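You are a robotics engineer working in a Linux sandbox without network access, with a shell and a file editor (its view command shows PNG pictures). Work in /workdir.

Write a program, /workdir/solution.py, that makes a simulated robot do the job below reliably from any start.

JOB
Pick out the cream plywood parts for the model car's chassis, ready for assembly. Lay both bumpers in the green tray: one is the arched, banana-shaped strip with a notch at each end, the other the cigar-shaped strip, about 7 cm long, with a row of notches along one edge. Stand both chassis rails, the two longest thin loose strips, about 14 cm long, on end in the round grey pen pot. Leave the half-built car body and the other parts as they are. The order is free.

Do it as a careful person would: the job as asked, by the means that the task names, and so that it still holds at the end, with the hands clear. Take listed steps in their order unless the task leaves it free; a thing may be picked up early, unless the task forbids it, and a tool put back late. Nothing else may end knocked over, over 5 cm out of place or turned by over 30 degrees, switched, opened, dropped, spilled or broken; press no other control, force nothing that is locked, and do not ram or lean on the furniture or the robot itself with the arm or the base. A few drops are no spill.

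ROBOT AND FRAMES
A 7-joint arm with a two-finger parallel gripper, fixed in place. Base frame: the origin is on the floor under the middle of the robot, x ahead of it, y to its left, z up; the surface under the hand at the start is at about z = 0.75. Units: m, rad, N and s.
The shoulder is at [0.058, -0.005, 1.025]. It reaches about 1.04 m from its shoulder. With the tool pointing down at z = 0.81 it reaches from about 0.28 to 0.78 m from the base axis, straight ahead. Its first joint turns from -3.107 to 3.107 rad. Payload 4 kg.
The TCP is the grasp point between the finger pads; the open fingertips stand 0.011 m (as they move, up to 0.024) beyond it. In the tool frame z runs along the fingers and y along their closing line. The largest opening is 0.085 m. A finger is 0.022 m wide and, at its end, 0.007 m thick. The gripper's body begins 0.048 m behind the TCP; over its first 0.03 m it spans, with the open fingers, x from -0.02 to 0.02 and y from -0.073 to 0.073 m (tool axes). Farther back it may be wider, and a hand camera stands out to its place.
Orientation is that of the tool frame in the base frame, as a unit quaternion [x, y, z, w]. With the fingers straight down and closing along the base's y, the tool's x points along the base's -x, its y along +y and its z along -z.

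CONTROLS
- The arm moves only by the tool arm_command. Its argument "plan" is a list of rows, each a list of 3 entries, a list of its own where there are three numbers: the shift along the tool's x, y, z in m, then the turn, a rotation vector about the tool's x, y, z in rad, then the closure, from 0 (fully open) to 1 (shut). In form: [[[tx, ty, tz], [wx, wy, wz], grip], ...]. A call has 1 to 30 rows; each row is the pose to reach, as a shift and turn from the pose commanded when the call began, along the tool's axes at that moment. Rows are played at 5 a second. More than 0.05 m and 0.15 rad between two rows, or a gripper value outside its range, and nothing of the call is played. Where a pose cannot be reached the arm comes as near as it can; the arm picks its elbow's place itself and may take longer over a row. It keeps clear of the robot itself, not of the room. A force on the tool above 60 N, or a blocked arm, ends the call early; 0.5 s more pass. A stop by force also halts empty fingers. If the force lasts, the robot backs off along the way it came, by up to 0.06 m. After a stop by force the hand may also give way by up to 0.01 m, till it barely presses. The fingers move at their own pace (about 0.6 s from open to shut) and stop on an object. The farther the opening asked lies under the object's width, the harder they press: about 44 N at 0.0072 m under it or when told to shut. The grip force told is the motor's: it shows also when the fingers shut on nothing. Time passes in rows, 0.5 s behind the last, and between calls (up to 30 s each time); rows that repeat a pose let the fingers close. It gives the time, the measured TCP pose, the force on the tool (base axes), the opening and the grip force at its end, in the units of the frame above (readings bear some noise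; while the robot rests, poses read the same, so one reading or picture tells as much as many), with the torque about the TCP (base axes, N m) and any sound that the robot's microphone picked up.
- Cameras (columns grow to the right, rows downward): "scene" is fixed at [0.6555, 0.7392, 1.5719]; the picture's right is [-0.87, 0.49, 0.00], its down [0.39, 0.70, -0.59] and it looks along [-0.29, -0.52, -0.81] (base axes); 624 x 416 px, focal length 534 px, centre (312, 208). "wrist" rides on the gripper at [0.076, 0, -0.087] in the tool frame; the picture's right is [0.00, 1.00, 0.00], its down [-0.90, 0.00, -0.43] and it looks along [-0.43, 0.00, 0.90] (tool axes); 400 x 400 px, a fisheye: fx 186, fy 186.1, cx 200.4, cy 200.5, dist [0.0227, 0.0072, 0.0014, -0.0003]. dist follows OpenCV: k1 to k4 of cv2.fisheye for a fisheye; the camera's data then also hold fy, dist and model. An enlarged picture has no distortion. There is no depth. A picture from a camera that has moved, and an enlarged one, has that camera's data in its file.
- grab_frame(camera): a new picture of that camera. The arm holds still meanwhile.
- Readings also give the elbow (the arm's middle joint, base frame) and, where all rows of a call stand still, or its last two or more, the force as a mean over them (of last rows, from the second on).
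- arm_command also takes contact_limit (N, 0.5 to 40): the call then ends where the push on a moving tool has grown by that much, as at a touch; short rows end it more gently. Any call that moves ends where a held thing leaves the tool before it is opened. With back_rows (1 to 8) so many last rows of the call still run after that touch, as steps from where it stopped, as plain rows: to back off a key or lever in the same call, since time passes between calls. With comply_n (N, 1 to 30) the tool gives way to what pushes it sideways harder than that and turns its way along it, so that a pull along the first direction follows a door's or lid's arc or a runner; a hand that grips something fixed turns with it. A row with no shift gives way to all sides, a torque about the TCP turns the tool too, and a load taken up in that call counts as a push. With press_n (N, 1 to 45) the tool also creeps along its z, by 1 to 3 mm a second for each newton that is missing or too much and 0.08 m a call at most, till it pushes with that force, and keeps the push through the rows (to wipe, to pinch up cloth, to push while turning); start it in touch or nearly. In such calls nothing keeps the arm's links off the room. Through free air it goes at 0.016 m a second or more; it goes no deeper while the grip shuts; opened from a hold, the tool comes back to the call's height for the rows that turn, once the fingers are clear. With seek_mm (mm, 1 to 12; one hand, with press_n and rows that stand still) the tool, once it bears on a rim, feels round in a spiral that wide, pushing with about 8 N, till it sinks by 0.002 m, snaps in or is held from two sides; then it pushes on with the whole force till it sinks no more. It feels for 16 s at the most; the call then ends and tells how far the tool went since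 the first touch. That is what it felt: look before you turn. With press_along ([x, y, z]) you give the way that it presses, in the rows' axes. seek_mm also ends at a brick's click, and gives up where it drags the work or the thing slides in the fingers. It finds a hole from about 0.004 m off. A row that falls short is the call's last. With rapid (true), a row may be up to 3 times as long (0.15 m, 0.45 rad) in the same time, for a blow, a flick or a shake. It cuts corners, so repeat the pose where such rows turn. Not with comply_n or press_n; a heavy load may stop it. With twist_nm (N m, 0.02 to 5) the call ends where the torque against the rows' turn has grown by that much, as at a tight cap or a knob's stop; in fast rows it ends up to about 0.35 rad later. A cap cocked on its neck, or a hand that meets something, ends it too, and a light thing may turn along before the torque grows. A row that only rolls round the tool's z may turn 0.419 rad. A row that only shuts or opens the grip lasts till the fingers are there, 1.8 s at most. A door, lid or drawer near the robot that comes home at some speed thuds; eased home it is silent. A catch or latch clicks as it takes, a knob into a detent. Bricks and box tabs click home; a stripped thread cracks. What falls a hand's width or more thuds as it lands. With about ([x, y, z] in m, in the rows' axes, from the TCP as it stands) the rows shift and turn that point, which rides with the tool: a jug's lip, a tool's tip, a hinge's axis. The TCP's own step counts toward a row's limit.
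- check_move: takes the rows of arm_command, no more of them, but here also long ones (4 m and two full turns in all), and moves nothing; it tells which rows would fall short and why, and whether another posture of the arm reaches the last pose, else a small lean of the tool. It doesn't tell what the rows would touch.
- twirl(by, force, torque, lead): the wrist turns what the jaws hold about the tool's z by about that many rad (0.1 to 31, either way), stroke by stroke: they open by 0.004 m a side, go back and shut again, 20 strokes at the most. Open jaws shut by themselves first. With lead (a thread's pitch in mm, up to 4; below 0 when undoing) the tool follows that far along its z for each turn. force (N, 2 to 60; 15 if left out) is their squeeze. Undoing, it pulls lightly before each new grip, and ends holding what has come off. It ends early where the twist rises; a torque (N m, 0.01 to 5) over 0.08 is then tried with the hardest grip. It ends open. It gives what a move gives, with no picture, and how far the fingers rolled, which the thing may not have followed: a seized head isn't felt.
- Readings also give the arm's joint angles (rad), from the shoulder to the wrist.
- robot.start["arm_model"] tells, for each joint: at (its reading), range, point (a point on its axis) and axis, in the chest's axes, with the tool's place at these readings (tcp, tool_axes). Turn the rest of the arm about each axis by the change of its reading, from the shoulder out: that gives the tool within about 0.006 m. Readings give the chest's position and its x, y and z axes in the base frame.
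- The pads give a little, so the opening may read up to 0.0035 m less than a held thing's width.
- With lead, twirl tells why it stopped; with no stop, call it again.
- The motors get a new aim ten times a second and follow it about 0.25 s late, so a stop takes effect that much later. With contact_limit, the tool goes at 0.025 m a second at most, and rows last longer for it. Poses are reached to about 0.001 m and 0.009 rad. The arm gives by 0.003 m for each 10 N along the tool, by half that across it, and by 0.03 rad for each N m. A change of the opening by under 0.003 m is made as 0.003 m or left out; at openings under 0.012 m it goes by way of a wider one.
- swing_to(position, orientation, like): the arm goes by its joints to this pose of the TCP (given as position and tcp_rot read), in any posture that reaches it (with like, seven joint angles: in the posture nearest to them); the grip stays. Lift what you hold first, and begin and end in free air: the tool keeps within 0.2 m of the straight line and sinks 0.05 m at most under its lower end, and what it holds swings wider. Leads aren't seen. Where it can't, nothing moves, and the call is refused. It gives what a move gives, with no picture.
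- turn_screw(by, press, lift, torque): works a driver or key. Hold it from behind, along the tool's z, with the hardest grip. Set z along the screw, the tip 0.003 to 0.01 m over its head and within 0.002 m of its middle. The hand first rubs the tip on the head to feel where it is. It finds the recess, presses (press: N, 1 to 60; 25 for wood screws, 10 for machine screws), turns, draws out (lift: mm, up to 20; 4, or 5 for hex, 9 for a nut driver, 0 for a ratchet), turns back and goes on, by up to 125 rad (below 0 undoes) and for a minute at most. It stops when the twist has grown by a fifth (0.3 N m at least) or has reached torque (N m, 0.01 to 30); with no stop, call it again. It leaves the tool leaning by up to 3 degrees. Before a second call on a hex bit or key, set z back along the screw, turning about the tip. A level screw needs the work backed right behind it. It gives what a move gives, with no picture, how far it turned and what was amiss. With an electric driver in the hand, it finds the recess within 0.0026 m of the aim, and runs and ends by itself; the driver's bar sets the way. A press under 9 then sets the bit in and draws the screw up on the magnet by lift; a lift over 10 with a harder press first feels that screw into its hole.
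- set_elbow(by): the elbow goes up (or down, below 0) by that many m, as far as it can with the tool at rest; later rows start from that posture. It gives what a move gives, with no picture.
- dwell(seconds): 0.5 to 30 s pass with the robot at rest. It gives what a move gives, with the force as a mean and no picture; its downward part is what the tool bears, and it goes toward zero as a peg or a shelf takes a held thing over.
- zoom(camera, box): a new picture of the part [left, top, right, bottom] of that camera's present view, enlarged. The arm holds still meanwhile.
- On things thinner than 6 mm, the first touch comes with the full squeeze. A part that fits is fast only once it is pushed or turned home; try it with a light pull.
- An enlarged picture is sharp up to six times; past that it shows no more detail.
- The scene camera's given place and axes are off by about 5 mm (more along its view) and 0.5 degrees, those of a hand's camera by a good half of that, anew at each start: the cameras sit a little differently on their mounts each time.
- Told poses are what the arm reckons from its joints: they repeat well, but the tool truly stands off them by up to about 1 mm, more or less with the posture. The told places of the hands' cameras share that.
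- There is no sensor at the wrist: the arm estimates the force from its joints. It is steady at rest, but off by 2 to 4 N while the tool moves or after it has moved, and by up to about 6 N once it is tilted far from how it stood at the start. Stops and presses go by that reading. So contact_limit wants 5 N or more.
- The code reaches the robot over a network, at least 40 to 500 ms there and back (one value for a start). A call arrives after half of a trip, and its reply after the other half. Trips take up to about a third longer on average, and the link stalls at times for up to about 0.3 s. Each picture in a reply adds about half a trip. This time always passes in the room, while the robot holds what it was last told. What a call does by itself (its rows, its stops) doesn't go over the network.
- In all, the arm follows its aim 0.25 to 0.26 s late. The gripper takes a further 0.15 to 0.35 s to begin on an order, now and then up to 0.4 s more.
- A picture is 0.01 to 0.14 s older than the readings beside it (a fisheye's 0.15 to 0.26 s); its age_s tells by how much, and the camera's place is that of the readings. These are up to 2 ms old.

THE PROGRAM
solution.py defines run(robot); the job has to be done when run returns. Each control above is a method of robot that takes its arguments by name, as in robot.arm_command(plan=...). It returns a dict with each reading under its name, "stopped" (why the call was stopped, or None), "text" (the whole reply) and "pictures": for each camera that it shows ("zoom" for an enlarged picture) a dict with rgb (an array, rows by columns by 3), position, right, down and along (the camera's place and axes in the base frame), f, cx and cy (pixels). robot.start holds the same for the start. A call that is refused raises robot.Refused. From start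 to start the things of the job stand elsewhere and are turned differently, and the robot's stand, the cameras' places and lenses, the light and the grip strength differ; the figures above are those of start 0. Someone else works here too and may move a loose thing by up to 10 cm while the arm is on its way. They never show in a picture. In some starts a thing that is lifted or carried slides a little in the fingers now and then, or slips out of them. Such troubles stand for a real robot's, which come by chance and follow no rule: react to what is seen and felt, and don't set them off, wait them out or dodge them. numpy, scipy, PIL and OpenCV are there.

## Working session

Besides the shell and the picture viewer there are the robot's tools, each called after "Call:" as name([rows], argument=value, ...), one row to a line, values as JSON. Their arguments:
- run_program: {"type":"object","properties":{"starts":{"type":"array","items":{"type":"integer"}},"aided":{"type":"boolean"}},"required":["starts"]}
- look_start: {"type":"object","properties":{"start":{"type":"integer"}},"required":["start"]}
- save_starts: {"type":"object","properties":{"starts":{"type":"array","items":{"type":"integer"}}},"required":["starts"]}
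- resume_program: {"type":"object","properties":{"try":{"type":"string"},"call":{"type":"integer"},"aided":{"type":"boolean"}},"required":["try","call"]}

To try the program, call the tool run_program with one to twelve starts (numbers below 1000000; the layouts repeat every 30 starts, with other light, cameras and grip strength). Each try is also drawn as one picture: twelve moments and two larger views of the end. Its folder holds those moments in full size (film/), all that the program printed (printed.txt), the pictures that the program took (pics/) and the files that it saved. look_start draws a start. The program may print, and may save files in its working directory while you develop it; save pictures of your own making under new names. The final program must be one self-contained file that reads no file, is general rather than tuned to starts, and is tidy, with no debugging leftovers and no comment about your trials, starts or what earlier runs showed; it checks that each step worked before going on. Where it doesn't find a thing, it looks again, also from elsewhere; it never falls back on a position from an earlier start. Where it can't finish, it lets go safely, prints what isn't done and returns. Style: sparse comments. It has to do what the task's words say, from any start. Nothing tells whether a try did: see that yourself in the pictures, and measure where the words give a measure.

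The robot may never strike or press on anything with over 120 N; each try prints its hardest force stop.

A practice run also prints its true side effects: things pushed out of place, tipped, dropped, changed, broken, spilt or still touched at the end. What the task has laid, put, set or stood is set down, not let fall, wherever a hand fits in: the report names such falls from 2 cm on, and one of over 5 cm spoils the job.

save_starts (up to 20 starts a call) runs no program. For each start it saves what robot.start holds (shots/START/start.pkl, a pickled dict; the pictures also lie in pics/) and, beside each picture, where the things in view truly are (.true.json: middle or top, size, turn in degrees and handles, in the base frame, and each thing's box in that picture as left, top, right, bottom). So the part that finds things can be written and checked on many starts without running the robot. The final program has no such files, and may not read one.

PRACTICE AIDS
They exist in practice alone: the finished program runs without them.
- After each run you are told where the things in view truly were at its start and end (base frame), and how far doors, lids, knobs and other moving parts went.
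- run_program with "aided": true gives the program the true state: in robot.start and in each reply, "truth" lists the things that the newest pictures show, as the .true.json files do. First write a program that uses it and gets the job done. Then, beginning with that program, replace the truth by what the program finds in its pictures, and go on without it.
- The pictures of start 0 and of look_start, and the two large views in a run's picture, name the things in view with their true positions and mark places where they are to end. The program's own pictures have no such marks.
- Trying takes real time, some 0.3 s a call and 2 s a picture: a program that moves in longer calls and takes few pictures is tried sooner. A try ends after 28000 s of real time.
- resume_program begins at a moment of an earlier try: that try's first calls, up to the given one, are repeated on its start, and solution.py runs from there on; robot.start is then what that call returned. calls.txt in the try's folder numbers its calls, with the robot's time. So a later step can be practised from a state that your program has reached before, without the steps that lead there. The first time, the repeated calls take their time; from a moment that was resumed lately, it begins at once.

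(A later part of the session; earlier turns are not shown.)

Call:
run_program(starts=[53,32,30,34,36,40,41,42,43,44,46,47], aided=true)

```text
start 53: the program ran to its end; ended at 425 s after 183 calls; force stops 0; side effects: none; picture: runs/026_start53/film.png
truly, at the start (base frame, m): front bumper middle [0.643, -0.173, 0.751], turned -12.0 degrees; parts tray top [0.514, -0.444, 0.751], turned 2.0 degrees; rear bumper middle [0.667, -0.14, 0.751], turned -49.0 degrees; chassis rail middle [0.359, -0.315, 0.751], turned 171.0 degrees; pen pot middle [0.563, 0.01, 0.799], turned -116.0 degrees; chassis rail middle [0.364, -0.143, 0.751], turned -101.0 degrees
truly, at the end (base frame, m): front bumper middle [0.515, -0.452, 0.753], turned -2.0 degrees; parts tray top [0.514, -0.444, 0.751], turned 2.0 degrees; rear bumper middle [0.514, -0.418, 0.753], turned 0.0 degrees; chassis rail middle [0.569, 0.011, 0.81], turned -153.0 degrees; pen pot middle [0.563, 0.01, 0.799], turned -116.0 degrees; chassis rail middle [0.584, 0.005, 0.817], turned -149.0 degrees; parts tray middle [0.514, -0.444, 0.758], turned 2.0 degrees; spoked wheel middle [0.704, -0.282, 0.751], turned 6.0 degrees; plywood sheet middle [0.725, -0.535, 0.751], turned -8.0 degrees; spoked wheel middle [0.753, -0.281, 0.751], turned 10.0 degrees; floor plate middle [0.747, -0.249, 0.754], turned -123.0 degrees; hub disc middle [0.766, -0.504, 0.751], turned -8.0 degrees; seat side middle [0.742, -0.226, 0.751], turned -68.0 degrees; spoked wheel middle [0.789, -0.28, 0.751], turned -44.0 degrees; spoked wheel middle [0.779, -0.249, 0.751], turned -6.0 degrees; wing mirror middle [0.755, -0.19, 0.751], turned -116.0 degrees
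#183 Both bumpers lie in the tray and both rails stand in the pot.
#183 cpu 175

start 32: the program ran to its end; ended at 553 s after 196 calls; force stops 0; side effects: none; picture: runs/026_start32/film.png
truly, at the start (base frame, m): front bumper middle [0.542, 0.439, 0.751], turned 33.0 degrees; parts tray top [0.661, 0.274, 0.751], turned -117.0 degrees; rear bumper middle [0.535, 0.479, 0.751], turned -4.0 degrees; chassis rail middle [0.701, -0.038, 0.751], turned -5.0 degrees; pen pot middle [0.379, 0.48, 0.799], turned -116.0 degrees; chassis rail middle [0.147, 0.637, 0.751], turned -22.0 degrees
truly, at the end (base frame, m): front bumper middle [0.668, 0.271, 0.753], turned 62.0 degrees; parts tray top [0.661, 0.274, 0.751], turned -117.0 degrees; rear bumper middle [0.643, 0.285, 0.753], turned 63.0 degrees; chassis rail middle [0.38, 0.492, 0.812], turned -41.0 degrees; pen pot middle [0.379, 0.479, 0.799], turned -116.0 degrees; chassis rail middle [0.373, 0.481, 0.81], turned -39.0 degrees; parts tray middle [0.661, 0.274, 0.758], turned -117.0 degrees; spoked wheel middle [0.662, 0.405, 0.751], turned 51.0 degrees; spoked wheel middle [0.696, 0.44, 0.751], turned 55.0 degrees; floor plate middle [0.669, 0.458, 0.754], turned -78.0 degrees; seat side middle [0.649, 0.471, 0.751], turned -23.0 degrees; spoked wheel middle [0.692, 0.481, 0.751], turned 39.0 degrees; spoked wheel middle [0.72, 0.467, 0.751], turned 1.0 degrees; wing mirror middle [0.633, 0.506, 0.751], turned -71.0 degrees; plywood sheet middle [0.856, 0.241, 0.751], turned 37.0 degrees; hub disc middle [0.863, 0.291, 0.751], turned 37.0 degrees
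#196 Both bumpers lie in the tray and both rails stand in the pot.
#196 cpu 251

start 30: the program ran to its end; ended at 396 s after 172 calls; force stops 0; side effects: none; picture: runs/026_start30/film.png
truly, at the start (base frame, m): front bumper middle [0.577, 0.403, 0.751], turned 33.0 degrees; parts tray top [0.658, 0.207, 0.751], turned 40.0 degrees; rear bumper middle [0.571, 0.444, 0.751], turned -4.0 degrees; chassis rail middle [0.535, 0.259, 0.751], turned 64.0 degrees; pen pot middle [0.497, 0.411, 0.799], turned -54.0 degrees; chassis rail middle [0.177, 0.374, 0.751], turned -85.0 degrees
truly, at the end (base frame, m): front bumper middle [0.667, 0.193, 0.753], turned 43.0 degrees; parts tray top [0.658, 0.207, 0.751], turned 40.0 degrees; rear bumper middle [0.648, 0.218, 0.753], turned -141.0 degrees; chassis rail middle [0.5, 0.41, 0.81], turned -168.0 degrees; pen pot middle [0.495, 0.408, 0.799], turned -54.0 degrees; chassis rail middle [0.507, 0.432, 0.82], turned -91.0 degrees; parts tray middle [0.658, 0.207, 0.758], turned 40.0 degrees; spoked wheel middle [0.697, 0.369, 0.751], turned 51.0 degrees; spoked wheel middle [0.731, 0.405, 0.751], turned 55.0 degrees; floor plate middle [0.704, 0.423, 0.754], turned -78.0 degrees; seat side middle [0.684, 0.435, 0.751], turned -23.0 degrees; spoked wheel middle [0.727, 0.445, 0.751], turned 39.0 degrees; wing mirror middle [0.668, 0.47, 0.751], turned -71.0 degrees; spoked wheel middle [0.756, 0.432, 0.751], turned 1.0 degrees; plywood sheet middle [0.891, 0.205, 0.751], turned 37.0 degrees; dashboard middle [0.583, 0.5, 0.751], turned -64.0 degrees
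#172 Both bumpers lie in the tray and both rails stand in the pot.
#172 cpu 157

start 34: the program ran to its end; ended at 412 s after 178 calls; force stops 0; side effects: none; picture: runs/026_start34/film.png
truly, at the start (base frame, m): front bumper middle [0.577, 0.403, 0.751], turned 33.0 degrees; parts tray top [0.619, 0.212, 0.751], turned -93.0 degrees; rear bumper middle [0.571, 0.444, 0.751], turned -4.0 degrees; chassis rail middle [0.413, 0.225, 0.751], turned -69.0 degrees; pen pot middle [0.348, 0.453, 0.799], turned -169.0 degrees; chassis rail middle [0.453, 0.377, 0.751], turned 44.0 degrees; parts tray middle [0.619, 0.212, 0.758], turned -93.0 degrees
truly, at the end (base frame, m): front bumper middle [0.611, 0.212, 0.753], turned 85.0 degrees; parts tray top [0.619, 0.212, 0.751], turned -93.0 degrees; rear bumper middle [0.639, 0.21, 0.753], turned -94.0 degrees; chassis rail middle [0.359, 0.447, 0.815], turned -144.0 degrees; pen pot middle [0.348, 0.452, 0.799], turned -170.0 degrees; chassis rail middle [0.342, 0.455, 0.81], turned -5.0 degrees; parts tray middle [0.619, 0.212, 0.758], turned -93.0 degrees; spoked wheel middle [0.697, 0.369, 0.751], turned 51.0 degrees; floor plate middle [0.704, 0.423, 0.754], turned -78.0 degrees; seat side middle [0.684, 0.435, 0.751], turned -23.0 degrees; spoked wheel middle [0.731, 0.405, 0.751], turned 55.0 degrees; wing mirror middle [0.668, 0.47, 0.751], turned -71.0 degrees; dashboard middle [0.583, 0.5, 0.751], turned -64.0 degrees; spoked wheel middle [0.727, 0.445, 0.751], turned 39.0 degrees; spoked wheel middle [0.756, 0.432, 0.751], turned 1.0 degrees; hub disc middle [0.636, 0.497, 0.751], turned 15.0 degrees
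#178 Both bumpers lie in the tray and both rails stand in the pot.
#178 cpu 153

start 36: the program ran to its end; ended at 396 s after 177 calls; force stops 0; side effects: none; picture: runs/026_start36/film.png
truly, at the start (base frame, m): front bumper middle [0.577, 0.403, 0.751], turned 33.0 degrees; parts tray top [0.731, 0.088, 0.751], turned -165.0 degrees; rear bumper middle [0.571, 0.444, 0.751], turned -4.0 degrees; chassis rail middle [0.529, 0.199, 0.751], turned -142.0 degrees; pen pot middle [0.31, 0.486, 0.799], turned -118.0 degrees; chassis rail middle [0.368, 0.211, 0.751], turned 174.0 degrees
truly, at the end (base frame, m): front bumper middle [0.729, 0.095, 0.753], turned 14.0 degrees; parts tray top [0.731, 0.088, 0.751], turned -165.0 degrees; rear bumper middle [0.736, 0.068, 0.753], turned 15.0 degrees; chassis rail middle [0.312, 0.493, 0.81], turned -72.0 degrees; pen pot middle [0.31, 0.486, 0.799], turned -119.0 degrees; chassis rail middle [0.311, 0.473, 0.812], turned 148.0 degrees; parts tray middle [0.731, 0.088, 0.758], turned -165.0 degrees; plywood sheet middle [0.891, 0.205, 0.751], turned 37.0 degrees; spoked wheel middle [0.697, 0.369, 0.751], turned 51.0 degrees; hub disc middle [0.898, 0.256, 0.751], turned 37.0 degrees; spoked wheel middle [0.731, 0.405, 0.751], turned 55.0 degrees; floor plate middle [0.704, 0.423, 0.754], turned -78.0 degrees; display base middle [0.997, 0.0, 0.756], turned -45.0 degrees; seat side middle [0.684, 0.435, 0.751], turned -23.0 degrees; spoked wheel middle [0.756, 0.432, 0.751], turned 1.0 degrees; spoked wheel middle [0.727, 0.445, 0.751], turned 39.0 degrees
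#177 Both bumpers lie in the tray and both rails stand in the pot.
#177 cpu 169

start 40: the program ran to its end; ended at 444 s after 172 calls; force stops 0; side effects: none; picture: runs/026_start40/film.png
truly, at the start (base frame, m): front bumper middle [0.613, 0.368, 0.751], turned 33.0 degrees; parts tray top [0.695, 0.192, 0.751], turned 114.0 degrees; rear bumper middle [0.606, 0.408, 0.751], turned -4.0 degrees; chassis rail middle [0.536, 0.175, 0.751], turned -63.0 degrees; pen pot middle [0.291, 0.521, 0.799], turned 33.0 degrees; chassis rail middle [0.411, 0.421, 0.751], turned -138.0 degrees
truly, at the end (base frame, m): front bumper middle [0.702, 0.195, 0.753], turned 113.0 degrees; parts tray top [0.695, 0.192, 0.751], turned 114.0 degrees; rear bumper middle [0.677, 0.184, 0.753], turned -66.0 degrees; chassis rail middle [0.287, 0.546, 0.82], turned -58.0 degrees; pen pot middle [0.291, 0.521, 0.799], turned 33.0 degrees; chassis rail middle [0.297, 0.521, 0.81], turned -161.0 degrees; parts tray middle [0.695, 0.192, 0.758], turned 114.0 degrees; spoked wheel middle [0.733, 0.334, 0.751], turned 51.0 degrees; spoked wheel middle [0.767, 0.369, 0.751], turned 55.0 degrees; floor plate middle [0.74, 0.387, 0.754], turned -78.0 degrees; seat side middle [0.72, 0.4, 0.751], turned -23.0 degrees; spoked wheel middle [0.763, 0.41, 0.751], turned 39.0 degrees; wing mirror middle [0.704, 0.435, 0.751], turned -71.0 degrees; spoked wheel middle [0.791, 0.396, 0.751], turned 1.0 degrees; dashboard middle [0.619, 0.465, 0.751], turned -64.0 degrees; plywood sheet middle [0.926, 0.17, 0.751], turned 37.0 degrees
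#172 Both bumpers lie in the tray and both rails stand in the pot.
#172 cpu 164

start 41: the program ran to its end; ended at 374 s after 177 calls; force stops 0; side effects: none; picture: runs/026_start41/film.png
truly, at the start (base frame, m): front bumper middle [0.577, 0.403, 0.751], turned 33.0 degrees; parts tray top [0.704, 0.222, 0.751], turned 7.0 degrees; rear bumper middle [0.571, 0.444, 0.751], turned -4.0 degrees; chassis rail middle [0.483, 0.241, 0.751], turned -26.0 degrees; pen pot middle [0.422, 0.394, 0.799], turned -37.0 degrees; chassis rail middle [0.166, 0.56, 0.751], turned -153.0 degrees
truly, at the end (base frame, m): front bumper middle [0.706, 0.214, 0.753], turned 6.0 degrees; parts tray top [0.704, 0.222, 0.751], turned 7.0 degrees; rear bumper middle [0.701, 0.243, 0.753], turned -172.0 degrees; chassis rail middle [0.419, 0.399, 0.81], turned -52.0 degrees; pen pot middle [0.422, 0.394, 0.799], turned -37.0 degrees; chassis rail middle [0.432, 0.397, 0.811], turned 147.0 degrees; parts tray middle [0.704, 0.222, 0.758], turned 7.0 degrees; spoked wheel middle [0.697, 0.369, 0.751], turned 51.0 degrees; spoked wheel middle [0.731, 0.405, 0.751], turned 55.0 degrees; floor plate middle [0.704, 0.423, 0.754], turned -78.0 degrees; seat side middle [0.684, 0.435, 0.751], turned -23.0 degrees; plywood sheet middle [0.891, 0.205, 0.751], turned 37.0 degrees; spoked wheel middle [0.756, 0.432, 0.751], turned 1.0 degrees; spoked wheel middle [0.727, 0.445, 0.751], turned 39.0 degrees; hub disc middle [0.898, 0.256, 0.751], turned 37.0 degrees; wing mirror middle [0.668, 0.47, 0.751], turned -71.0 degrees
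#177 Both bumpers lie in the tray and both rails stand in the pot.
#177 cpu 132

start 42: the program ran to its end; ended at 391 s after 174 calls; force stops 0; side effects: none; picture: runs/026_start42/film.png
truly, at the start (base frame, m): front bumper middle [0.542, 0.439, 0.751], turned 33.0 degrees; parts tray top [0.547, 0.323, 0.751], turned -50.0 degrees; rear bumper middle [0.535, 0.479, 0.751], turned -4.0 degrees; chassis rail middle [0.59, 0.171, 0.751], turned -138.0 degrees; pen pot middle [0.341, 0.488, 0.799], turned -81.0 degrees; chassis rail middle [0.205, 0.369, 0.751], turned 74.0 degrees; parts tray middle [0.547, 0.323, 0.758], turned -50.0 degrees; spoked wheel middle [0.662, 0.405, 0.751], turned 51.0 degrees; seat side middle [0.649, 0.471, 0.751], turned -23.0 degrees; floor plate middle [0.669, 0.458, 0.754], turned -78.0 degrees; spoked wheel middle [0.696, 0.44, 0.751], turned 55.0 degrees; side panel middle [0.527, 0.584, 0.807], turned 63.0 degrees; dashboard middle [0.548, 0.536, 0.751], turned -64.0 degrees; wing mirror middle [0.633, 0.506, 0.751], turned -71.0 degrees; hub disc middle [0.601, 0.533, 0.751], turned 15.0 degrees
truly, at the end (base frame, m): front bumper middle [0.541, 0.318, 0.753], turned -50.0 degrees; parts tray top [0.547, 0.323, 0.751], turned -50.0 degrees; rear bumper middle [0.562, 0.337, 0.753], turned -50.0 degrees; chassis rail middle [0.337, 0.493, 0.81], turned -68.0 degrees; pen pot middle [0.341, 0.488, 0.799], turned -81.0 degrees; chassis rail middle [0.36, 0.475, 0.819], turned -60.0 degrees; parts tray middle [0.547, 0.323, 0.758], turned -50.0 degrees; wood chip middle [0.568, 0.39, 0.751], turned -57.0 degrees; spoked wheel middle [0.662, 0.405, 0.751], turned 51.0 degrees; seat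 side middle [0.649, 0.471, 0.751], turned -23.0 degrees; floor plate middle [0.669, 0.458, 0.754], turned -78.0 degrees; dashboard middle [0.548, 0.536, 0.751], turned -64.0 degrees; side panel middle [0.527, 0.584, 0.807], turned 63.0 degrees; spoked wheel middle [0.696, 0.44, 0.751], turned 55.0 degrees; wing mirror middle [0.633, 0.506, 0.751], turned -71.0 degrees; hub disc middle [0.601, 0.533, 0.751], turned 15.0 degrees
#174 Both bumpers lie in the tray and both rails stand in the pot.
#174 cpu 159

start 43: the program ran to its end; ended at 461 s after 225 calls; force stops 0; side effects: none; picture: runs/026_start43/film.png
truly, at the start (base frame, m): front bumper middle [0.542, 0.439, 0.751], turned 33.0 degrees; parts tray top [0.623, 0.241, 0.751], turned -78.0 degrees; rear bumper middle [0.535, 0.479, 0.751], turned -4.0 degrees; chassis rail middle [0.413, 0.324, 0.751], turned -4.0 degrees; pen pot middle [0.347, 0.46, 0.799], turned 69.0 degrees; chassis rail middle [0.172, 0.611, 0.751], turned 35.0 degrees; parts tray middle [0.623, 0.241, 0.758], turned -78.0 degrees; side panel middle [0.527, 0.584, 0.807], turned 63.0 degrees; spoked wheel middle [0.662, 0.405, 0.751], turned 51.0 degrees; dashboard middle [0.548, 0.536, 0.751], turned -64.0 degrees
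truly, at the end (base frame, m): front bumper middle [0.631, 0.243, 0.753], turned 101.0 degrees; parts tray top [0.623, 0.242, 0.751], turned -78.0 degrees; rear bumper middle [0.601, 0.237, 0.753], turned -77.0 degrees; chassis rail middle [0.368, 0.443, 0.819], turned -7.0 degrees; pen pot middle [0.348, 0.457, 0.799], turned 67.0 degrees; chassis rail middle [0.331, 0.475, 0.82], turned -19.0 degrees; parts tray middle [0.623, 0.242, 0.758], turned -78.0 degrees; spoked wheel middle [0.662, 0.405, 0.751], turned 51.0 degrees; spoked wheel middle [0.696, 0.44, 0.751], turned 55.0 degrees; floor plate middle [0.669, 0.458, 0.754], turned -78.0 degrees; seat side middle [0.649, 0.471, 0.751], turned -23.0 degrees; spoked wheel middle [0.692, 0.481, 0.751], turned 39.0 degrees; wing mirror middle [0.633, 0.506, 0.751], turned -71.0 degrees; spoked wheel middle [0.72, 0.467, 0.751], turned 1.0 degrees; plywood sheet middle [0.856, 0.241, 0.751], turned 37.0 degrees; dashboard middle [0.548, 0.536, 0.751], turned -64.0 degrees
#126 chassis rail: the part slipped out of the fingers
#225 Both bumpers lie in the tray and both rails stand in the pot.
#225 cpu 196

start 44: the program ran to its end; ended at 478 s after 194 calls; force stops 0; side effects: none; picture: runs/026_start44/film.png
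truly, at the start (base frame, m): front bumper middle [0.577, 0.403, 0.751], turned 33.0 degrees; parts tray top [0.533, 0.266, 0.751], turned -26.0 degrees; rear bumper middle [0.571, 0.444, 0.751], turned -4.0 degrees; chassis rail middle [0.783, 0.038, 0.751], turned 64.0 degrees; pen pot middle [0.377, 0.444, 0.799], turned -87.0 degrees; chassis rail middle [0.156, 0.386, 0.751], turned 155.0 degrees; parts tray middle [0.533, 0.266, 0.758], turned -26.0 degrees; side panel middle [0.562, 0.549, 0.807], turned 63.0 degrees; windscreen frame middle [0.542, 0.568, 0.789], turned 153.0 degrees; dashboard middle [0.583, 0.5, 0.751], turned -64.0 degrees; side panel middle [0.547, 0.556, 0.757], turned 63.0 degrees; bulkhead middle [0.572, 0.57, 0.78], turned 153.0 degrees; steering column middle [0.56, 0.569, 0.771], turned 63.0 degrees; console rib middle [0.601, 0.516, 0.751], turned -54.0 degrees; hub disc middle [0.636, 0.497, 0.751], turned 15.0 degrees; wing mirror middle [0.668, 0.47, 0.751], turned -71.0 degrees
truly, at the end (base frame, m): front bumper middle [0.536, 0.272, 0.753], turned 153.0 degrees; parts tray top [0.533, 0.266, 0.751], turned -26.0 degrees; rear bumper middle [0.523, 0.248, 0.753], turned -25.0 degrees; chassis rail middle [0.383, 0.44, 0.81], turned 162.0 degrees; pen pot middle [0.377, 0.444, 0.799], turned -87.0 degrees; chassis rail middle [0.365, 0.467, 0.82], turned -38.0 degrees; parts tray middle [0.533, 0.266, 0.758], turned -26.0 degrees; spoked wheel middle [0.697, 0.369, 0.751], turned 51.0 degrees; dashboard middle [0.583, 0.5, 0.751], turned -64.0 degrees; seat side middle [0.684, 0.435, 0.751], turned -23.0 degrees; side panel middle [0.562, 0.549, 0.807], turned 63.0 degrees; floor plate middle [0.704, 0.423, 0.754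], turned -78.0 degrees; console rib middle [0.601, 0.516, 0.751], turned -54.0 degrees; wing mirror middle [0.668, 0.47, 0.751], turned -71.0 degrees; hub disc middle [0.636, 0.497, 0.751], turned 15.0 degrees; spoked wheel middle [0.731, 0.405, 0.751], turned 55.0 degrees
#194 Both bumpers lie in the tray and both rails stand in the pot.
#194 cpu 248

start 46: the program ran to its end; ended at 393 s after 179 calls; force stops 0; side effects: none; picture: runs/026_start46/film.png
truly, at the start (base frame, m): front bumper middle [0.542, 0.439, 0.751], turned 33.0 degrees; parts tray top [0.497, 0.315, 0.751], turned -150.0 degrees; rear bumper middle [0.535, 0.479, 0.751], turned -4.0 degrees; chassis rail middle [0.592, 0.218, 0.751], turned 5.0 degrees; pen pot middle [0.22, 0.62, 0.799], turned -36.0 degrees; chassis rail middle [0.235, 0.367, 0.751], turned 167.0 degrees
truly, at the end (base frame, m): front bumper middle [0.493, 0.322, 0.753], turned 31.0 degrees; parts tray top [0.497, 0.315, 0.751], turned -150.0 degrees; rear bumper middle [0.508, 0.297, 0.753], turned 31.0 degrees; chassis rail middle [0.211, 0.622, 0.811], turned -57.0 degrees; pen pot middle [0.22, 0.619, 0.799], turned -36.0 degrees; chassis rail middle [0.226, 0.622, 0.81], turned -177.0 degrees; parts tray middle [0.497, 0.315, 0.758], turned -150.0 degrees; spoked wheel middle [0.662, 0.405, 0.751], turned 51.0 degrees; dashboard middle [0.548, 0.536, 0.751], turned -64.0 degrees; side panel middle [0.527, 0.584, 0.807], turned 63.0 degrees; seat side middle [0.649, 0.471, 0.751], turned -23.0 degrees; floor plate middle [0.669, 0.458, 0.754], turned -78.0 degrees; console rib middle [0.566, 0.551, 0.751], turned -54.0 degrees; wing mirror middle [0.633, 0.506, 0.751],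 turned -71.0 degrees; hub disc middle [0.601, 0.533, 0.751], turned 15.0 degrees; spoked wheel middle [0.696, 0.44, 0.751], turned 55.0 degrees
#179 Both bumpers lie in the tray and both rails stand in the pot.
#179 cpu 160

start 47: the program ran to its end; ended at 460 s after 178 calls; force stops 0; side effects: none; picture: runs/026_start47/film.png
truly, at the start (base frame, m): front bumper middle [0.542, 0.439, 0.751], turned 33.0 degrees; parts tray top [0.624, 0.306, 0.751], turned -109.0 degrees; rear bumper middle [0.535, 0.479, 0.751], turned -4.0 degrees; chassis rail middle [0.519, 0.195, 0.751], turned 91.0 degrees; pen pot middle [0.281, 0.557, 0.799], turned -103.0 degrees; chassis rail middle [0.13, 0.603, 0.751], turned -91.0 degrees; side panel middle [0.527, 0.584, 0.807], turned 63.0 degrees
truly, at the end (base frame, m): front bumper middle [0.631, 0.302, 0.753], turned 70.0 degrees; parts tray top [0.624, 0.306, 0.751], turned -109.0 degrees; rear bumper middle [0.604, 0.313, 0.753], turned 71.0 degrees; chassis rail middle [0.262, 0.575, 0.82], turned -21.0 degrees; pen pot middle [0.28, 0.557, 0.799], turned -103.0 degrees; chassis rail middle [0.286, 0.549, 0.81], turned -6.0 degrees; parts tray middle [0.624, 0.306, 0.758], turned -109.0 degrees; wood chip middle [0.568, 0.39, 0.751], turned -57.0 degrees; knock-out middle [0.656, 0.397, 0.751], turned 51.0 degrees; knock-out middle [0.652, 0.406, 0.751], turned 51.0 degrees; spoked wheel middle [0.662, 0.405, 0.751], turned 51.0 degrees; floor plate middle [0.669, 0.458, 0.754], turned -78.0 degrees; spoked wheel middle [0.696, 0.44, 0.751], turned 55.0 degrees; seat side middle [0.649, 0.471, 0.751], turned -23.0 degrees; wing mirror middle [0.633, 0.506, 0.751], turned -71.0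 degrees; spoked wheel middle [0.692, 0.481, 0.751], turned 39.0 degrees
#178 Both bumpers lie in the tray and both rails stand in the pot.
#178 cpu 163
```

```bash
cd /workdir; ls; cat dev/build.sh; wc -l src/*.py solution.py; ls runs | tail -20
```

```text
dev
pics
runs
shots
solution.py
src
start0
#!/bin/bash
cd /workdir; cat src/a_head.py src/b_vision.py src/c_arm.py src/d_job.py > dev/sol.py
if [ "$1" = final ]; then cp dev/sol.py solution.py; else cat dev/sol.py dev/wrap.py > solution.py; fi
python3 -c "import ast;ast.parse(open('solution.py').read())"; wc -l solution.py; date
   213 src/a_head.py
   413 src/b_vision.py
   259 src/c_arm.py
   747 src/d_job.py
  1688 solution.py
  3320 total
025_start35
025_start37
025_start38
025_start39
025_start45
025_start48
025_start53
025_start56
026_start30
026_start32
026_start34
026_start36
026_start40
026_start41
026_start42
026_start43
026_start44
026_start46
026_start47
026_start53
```

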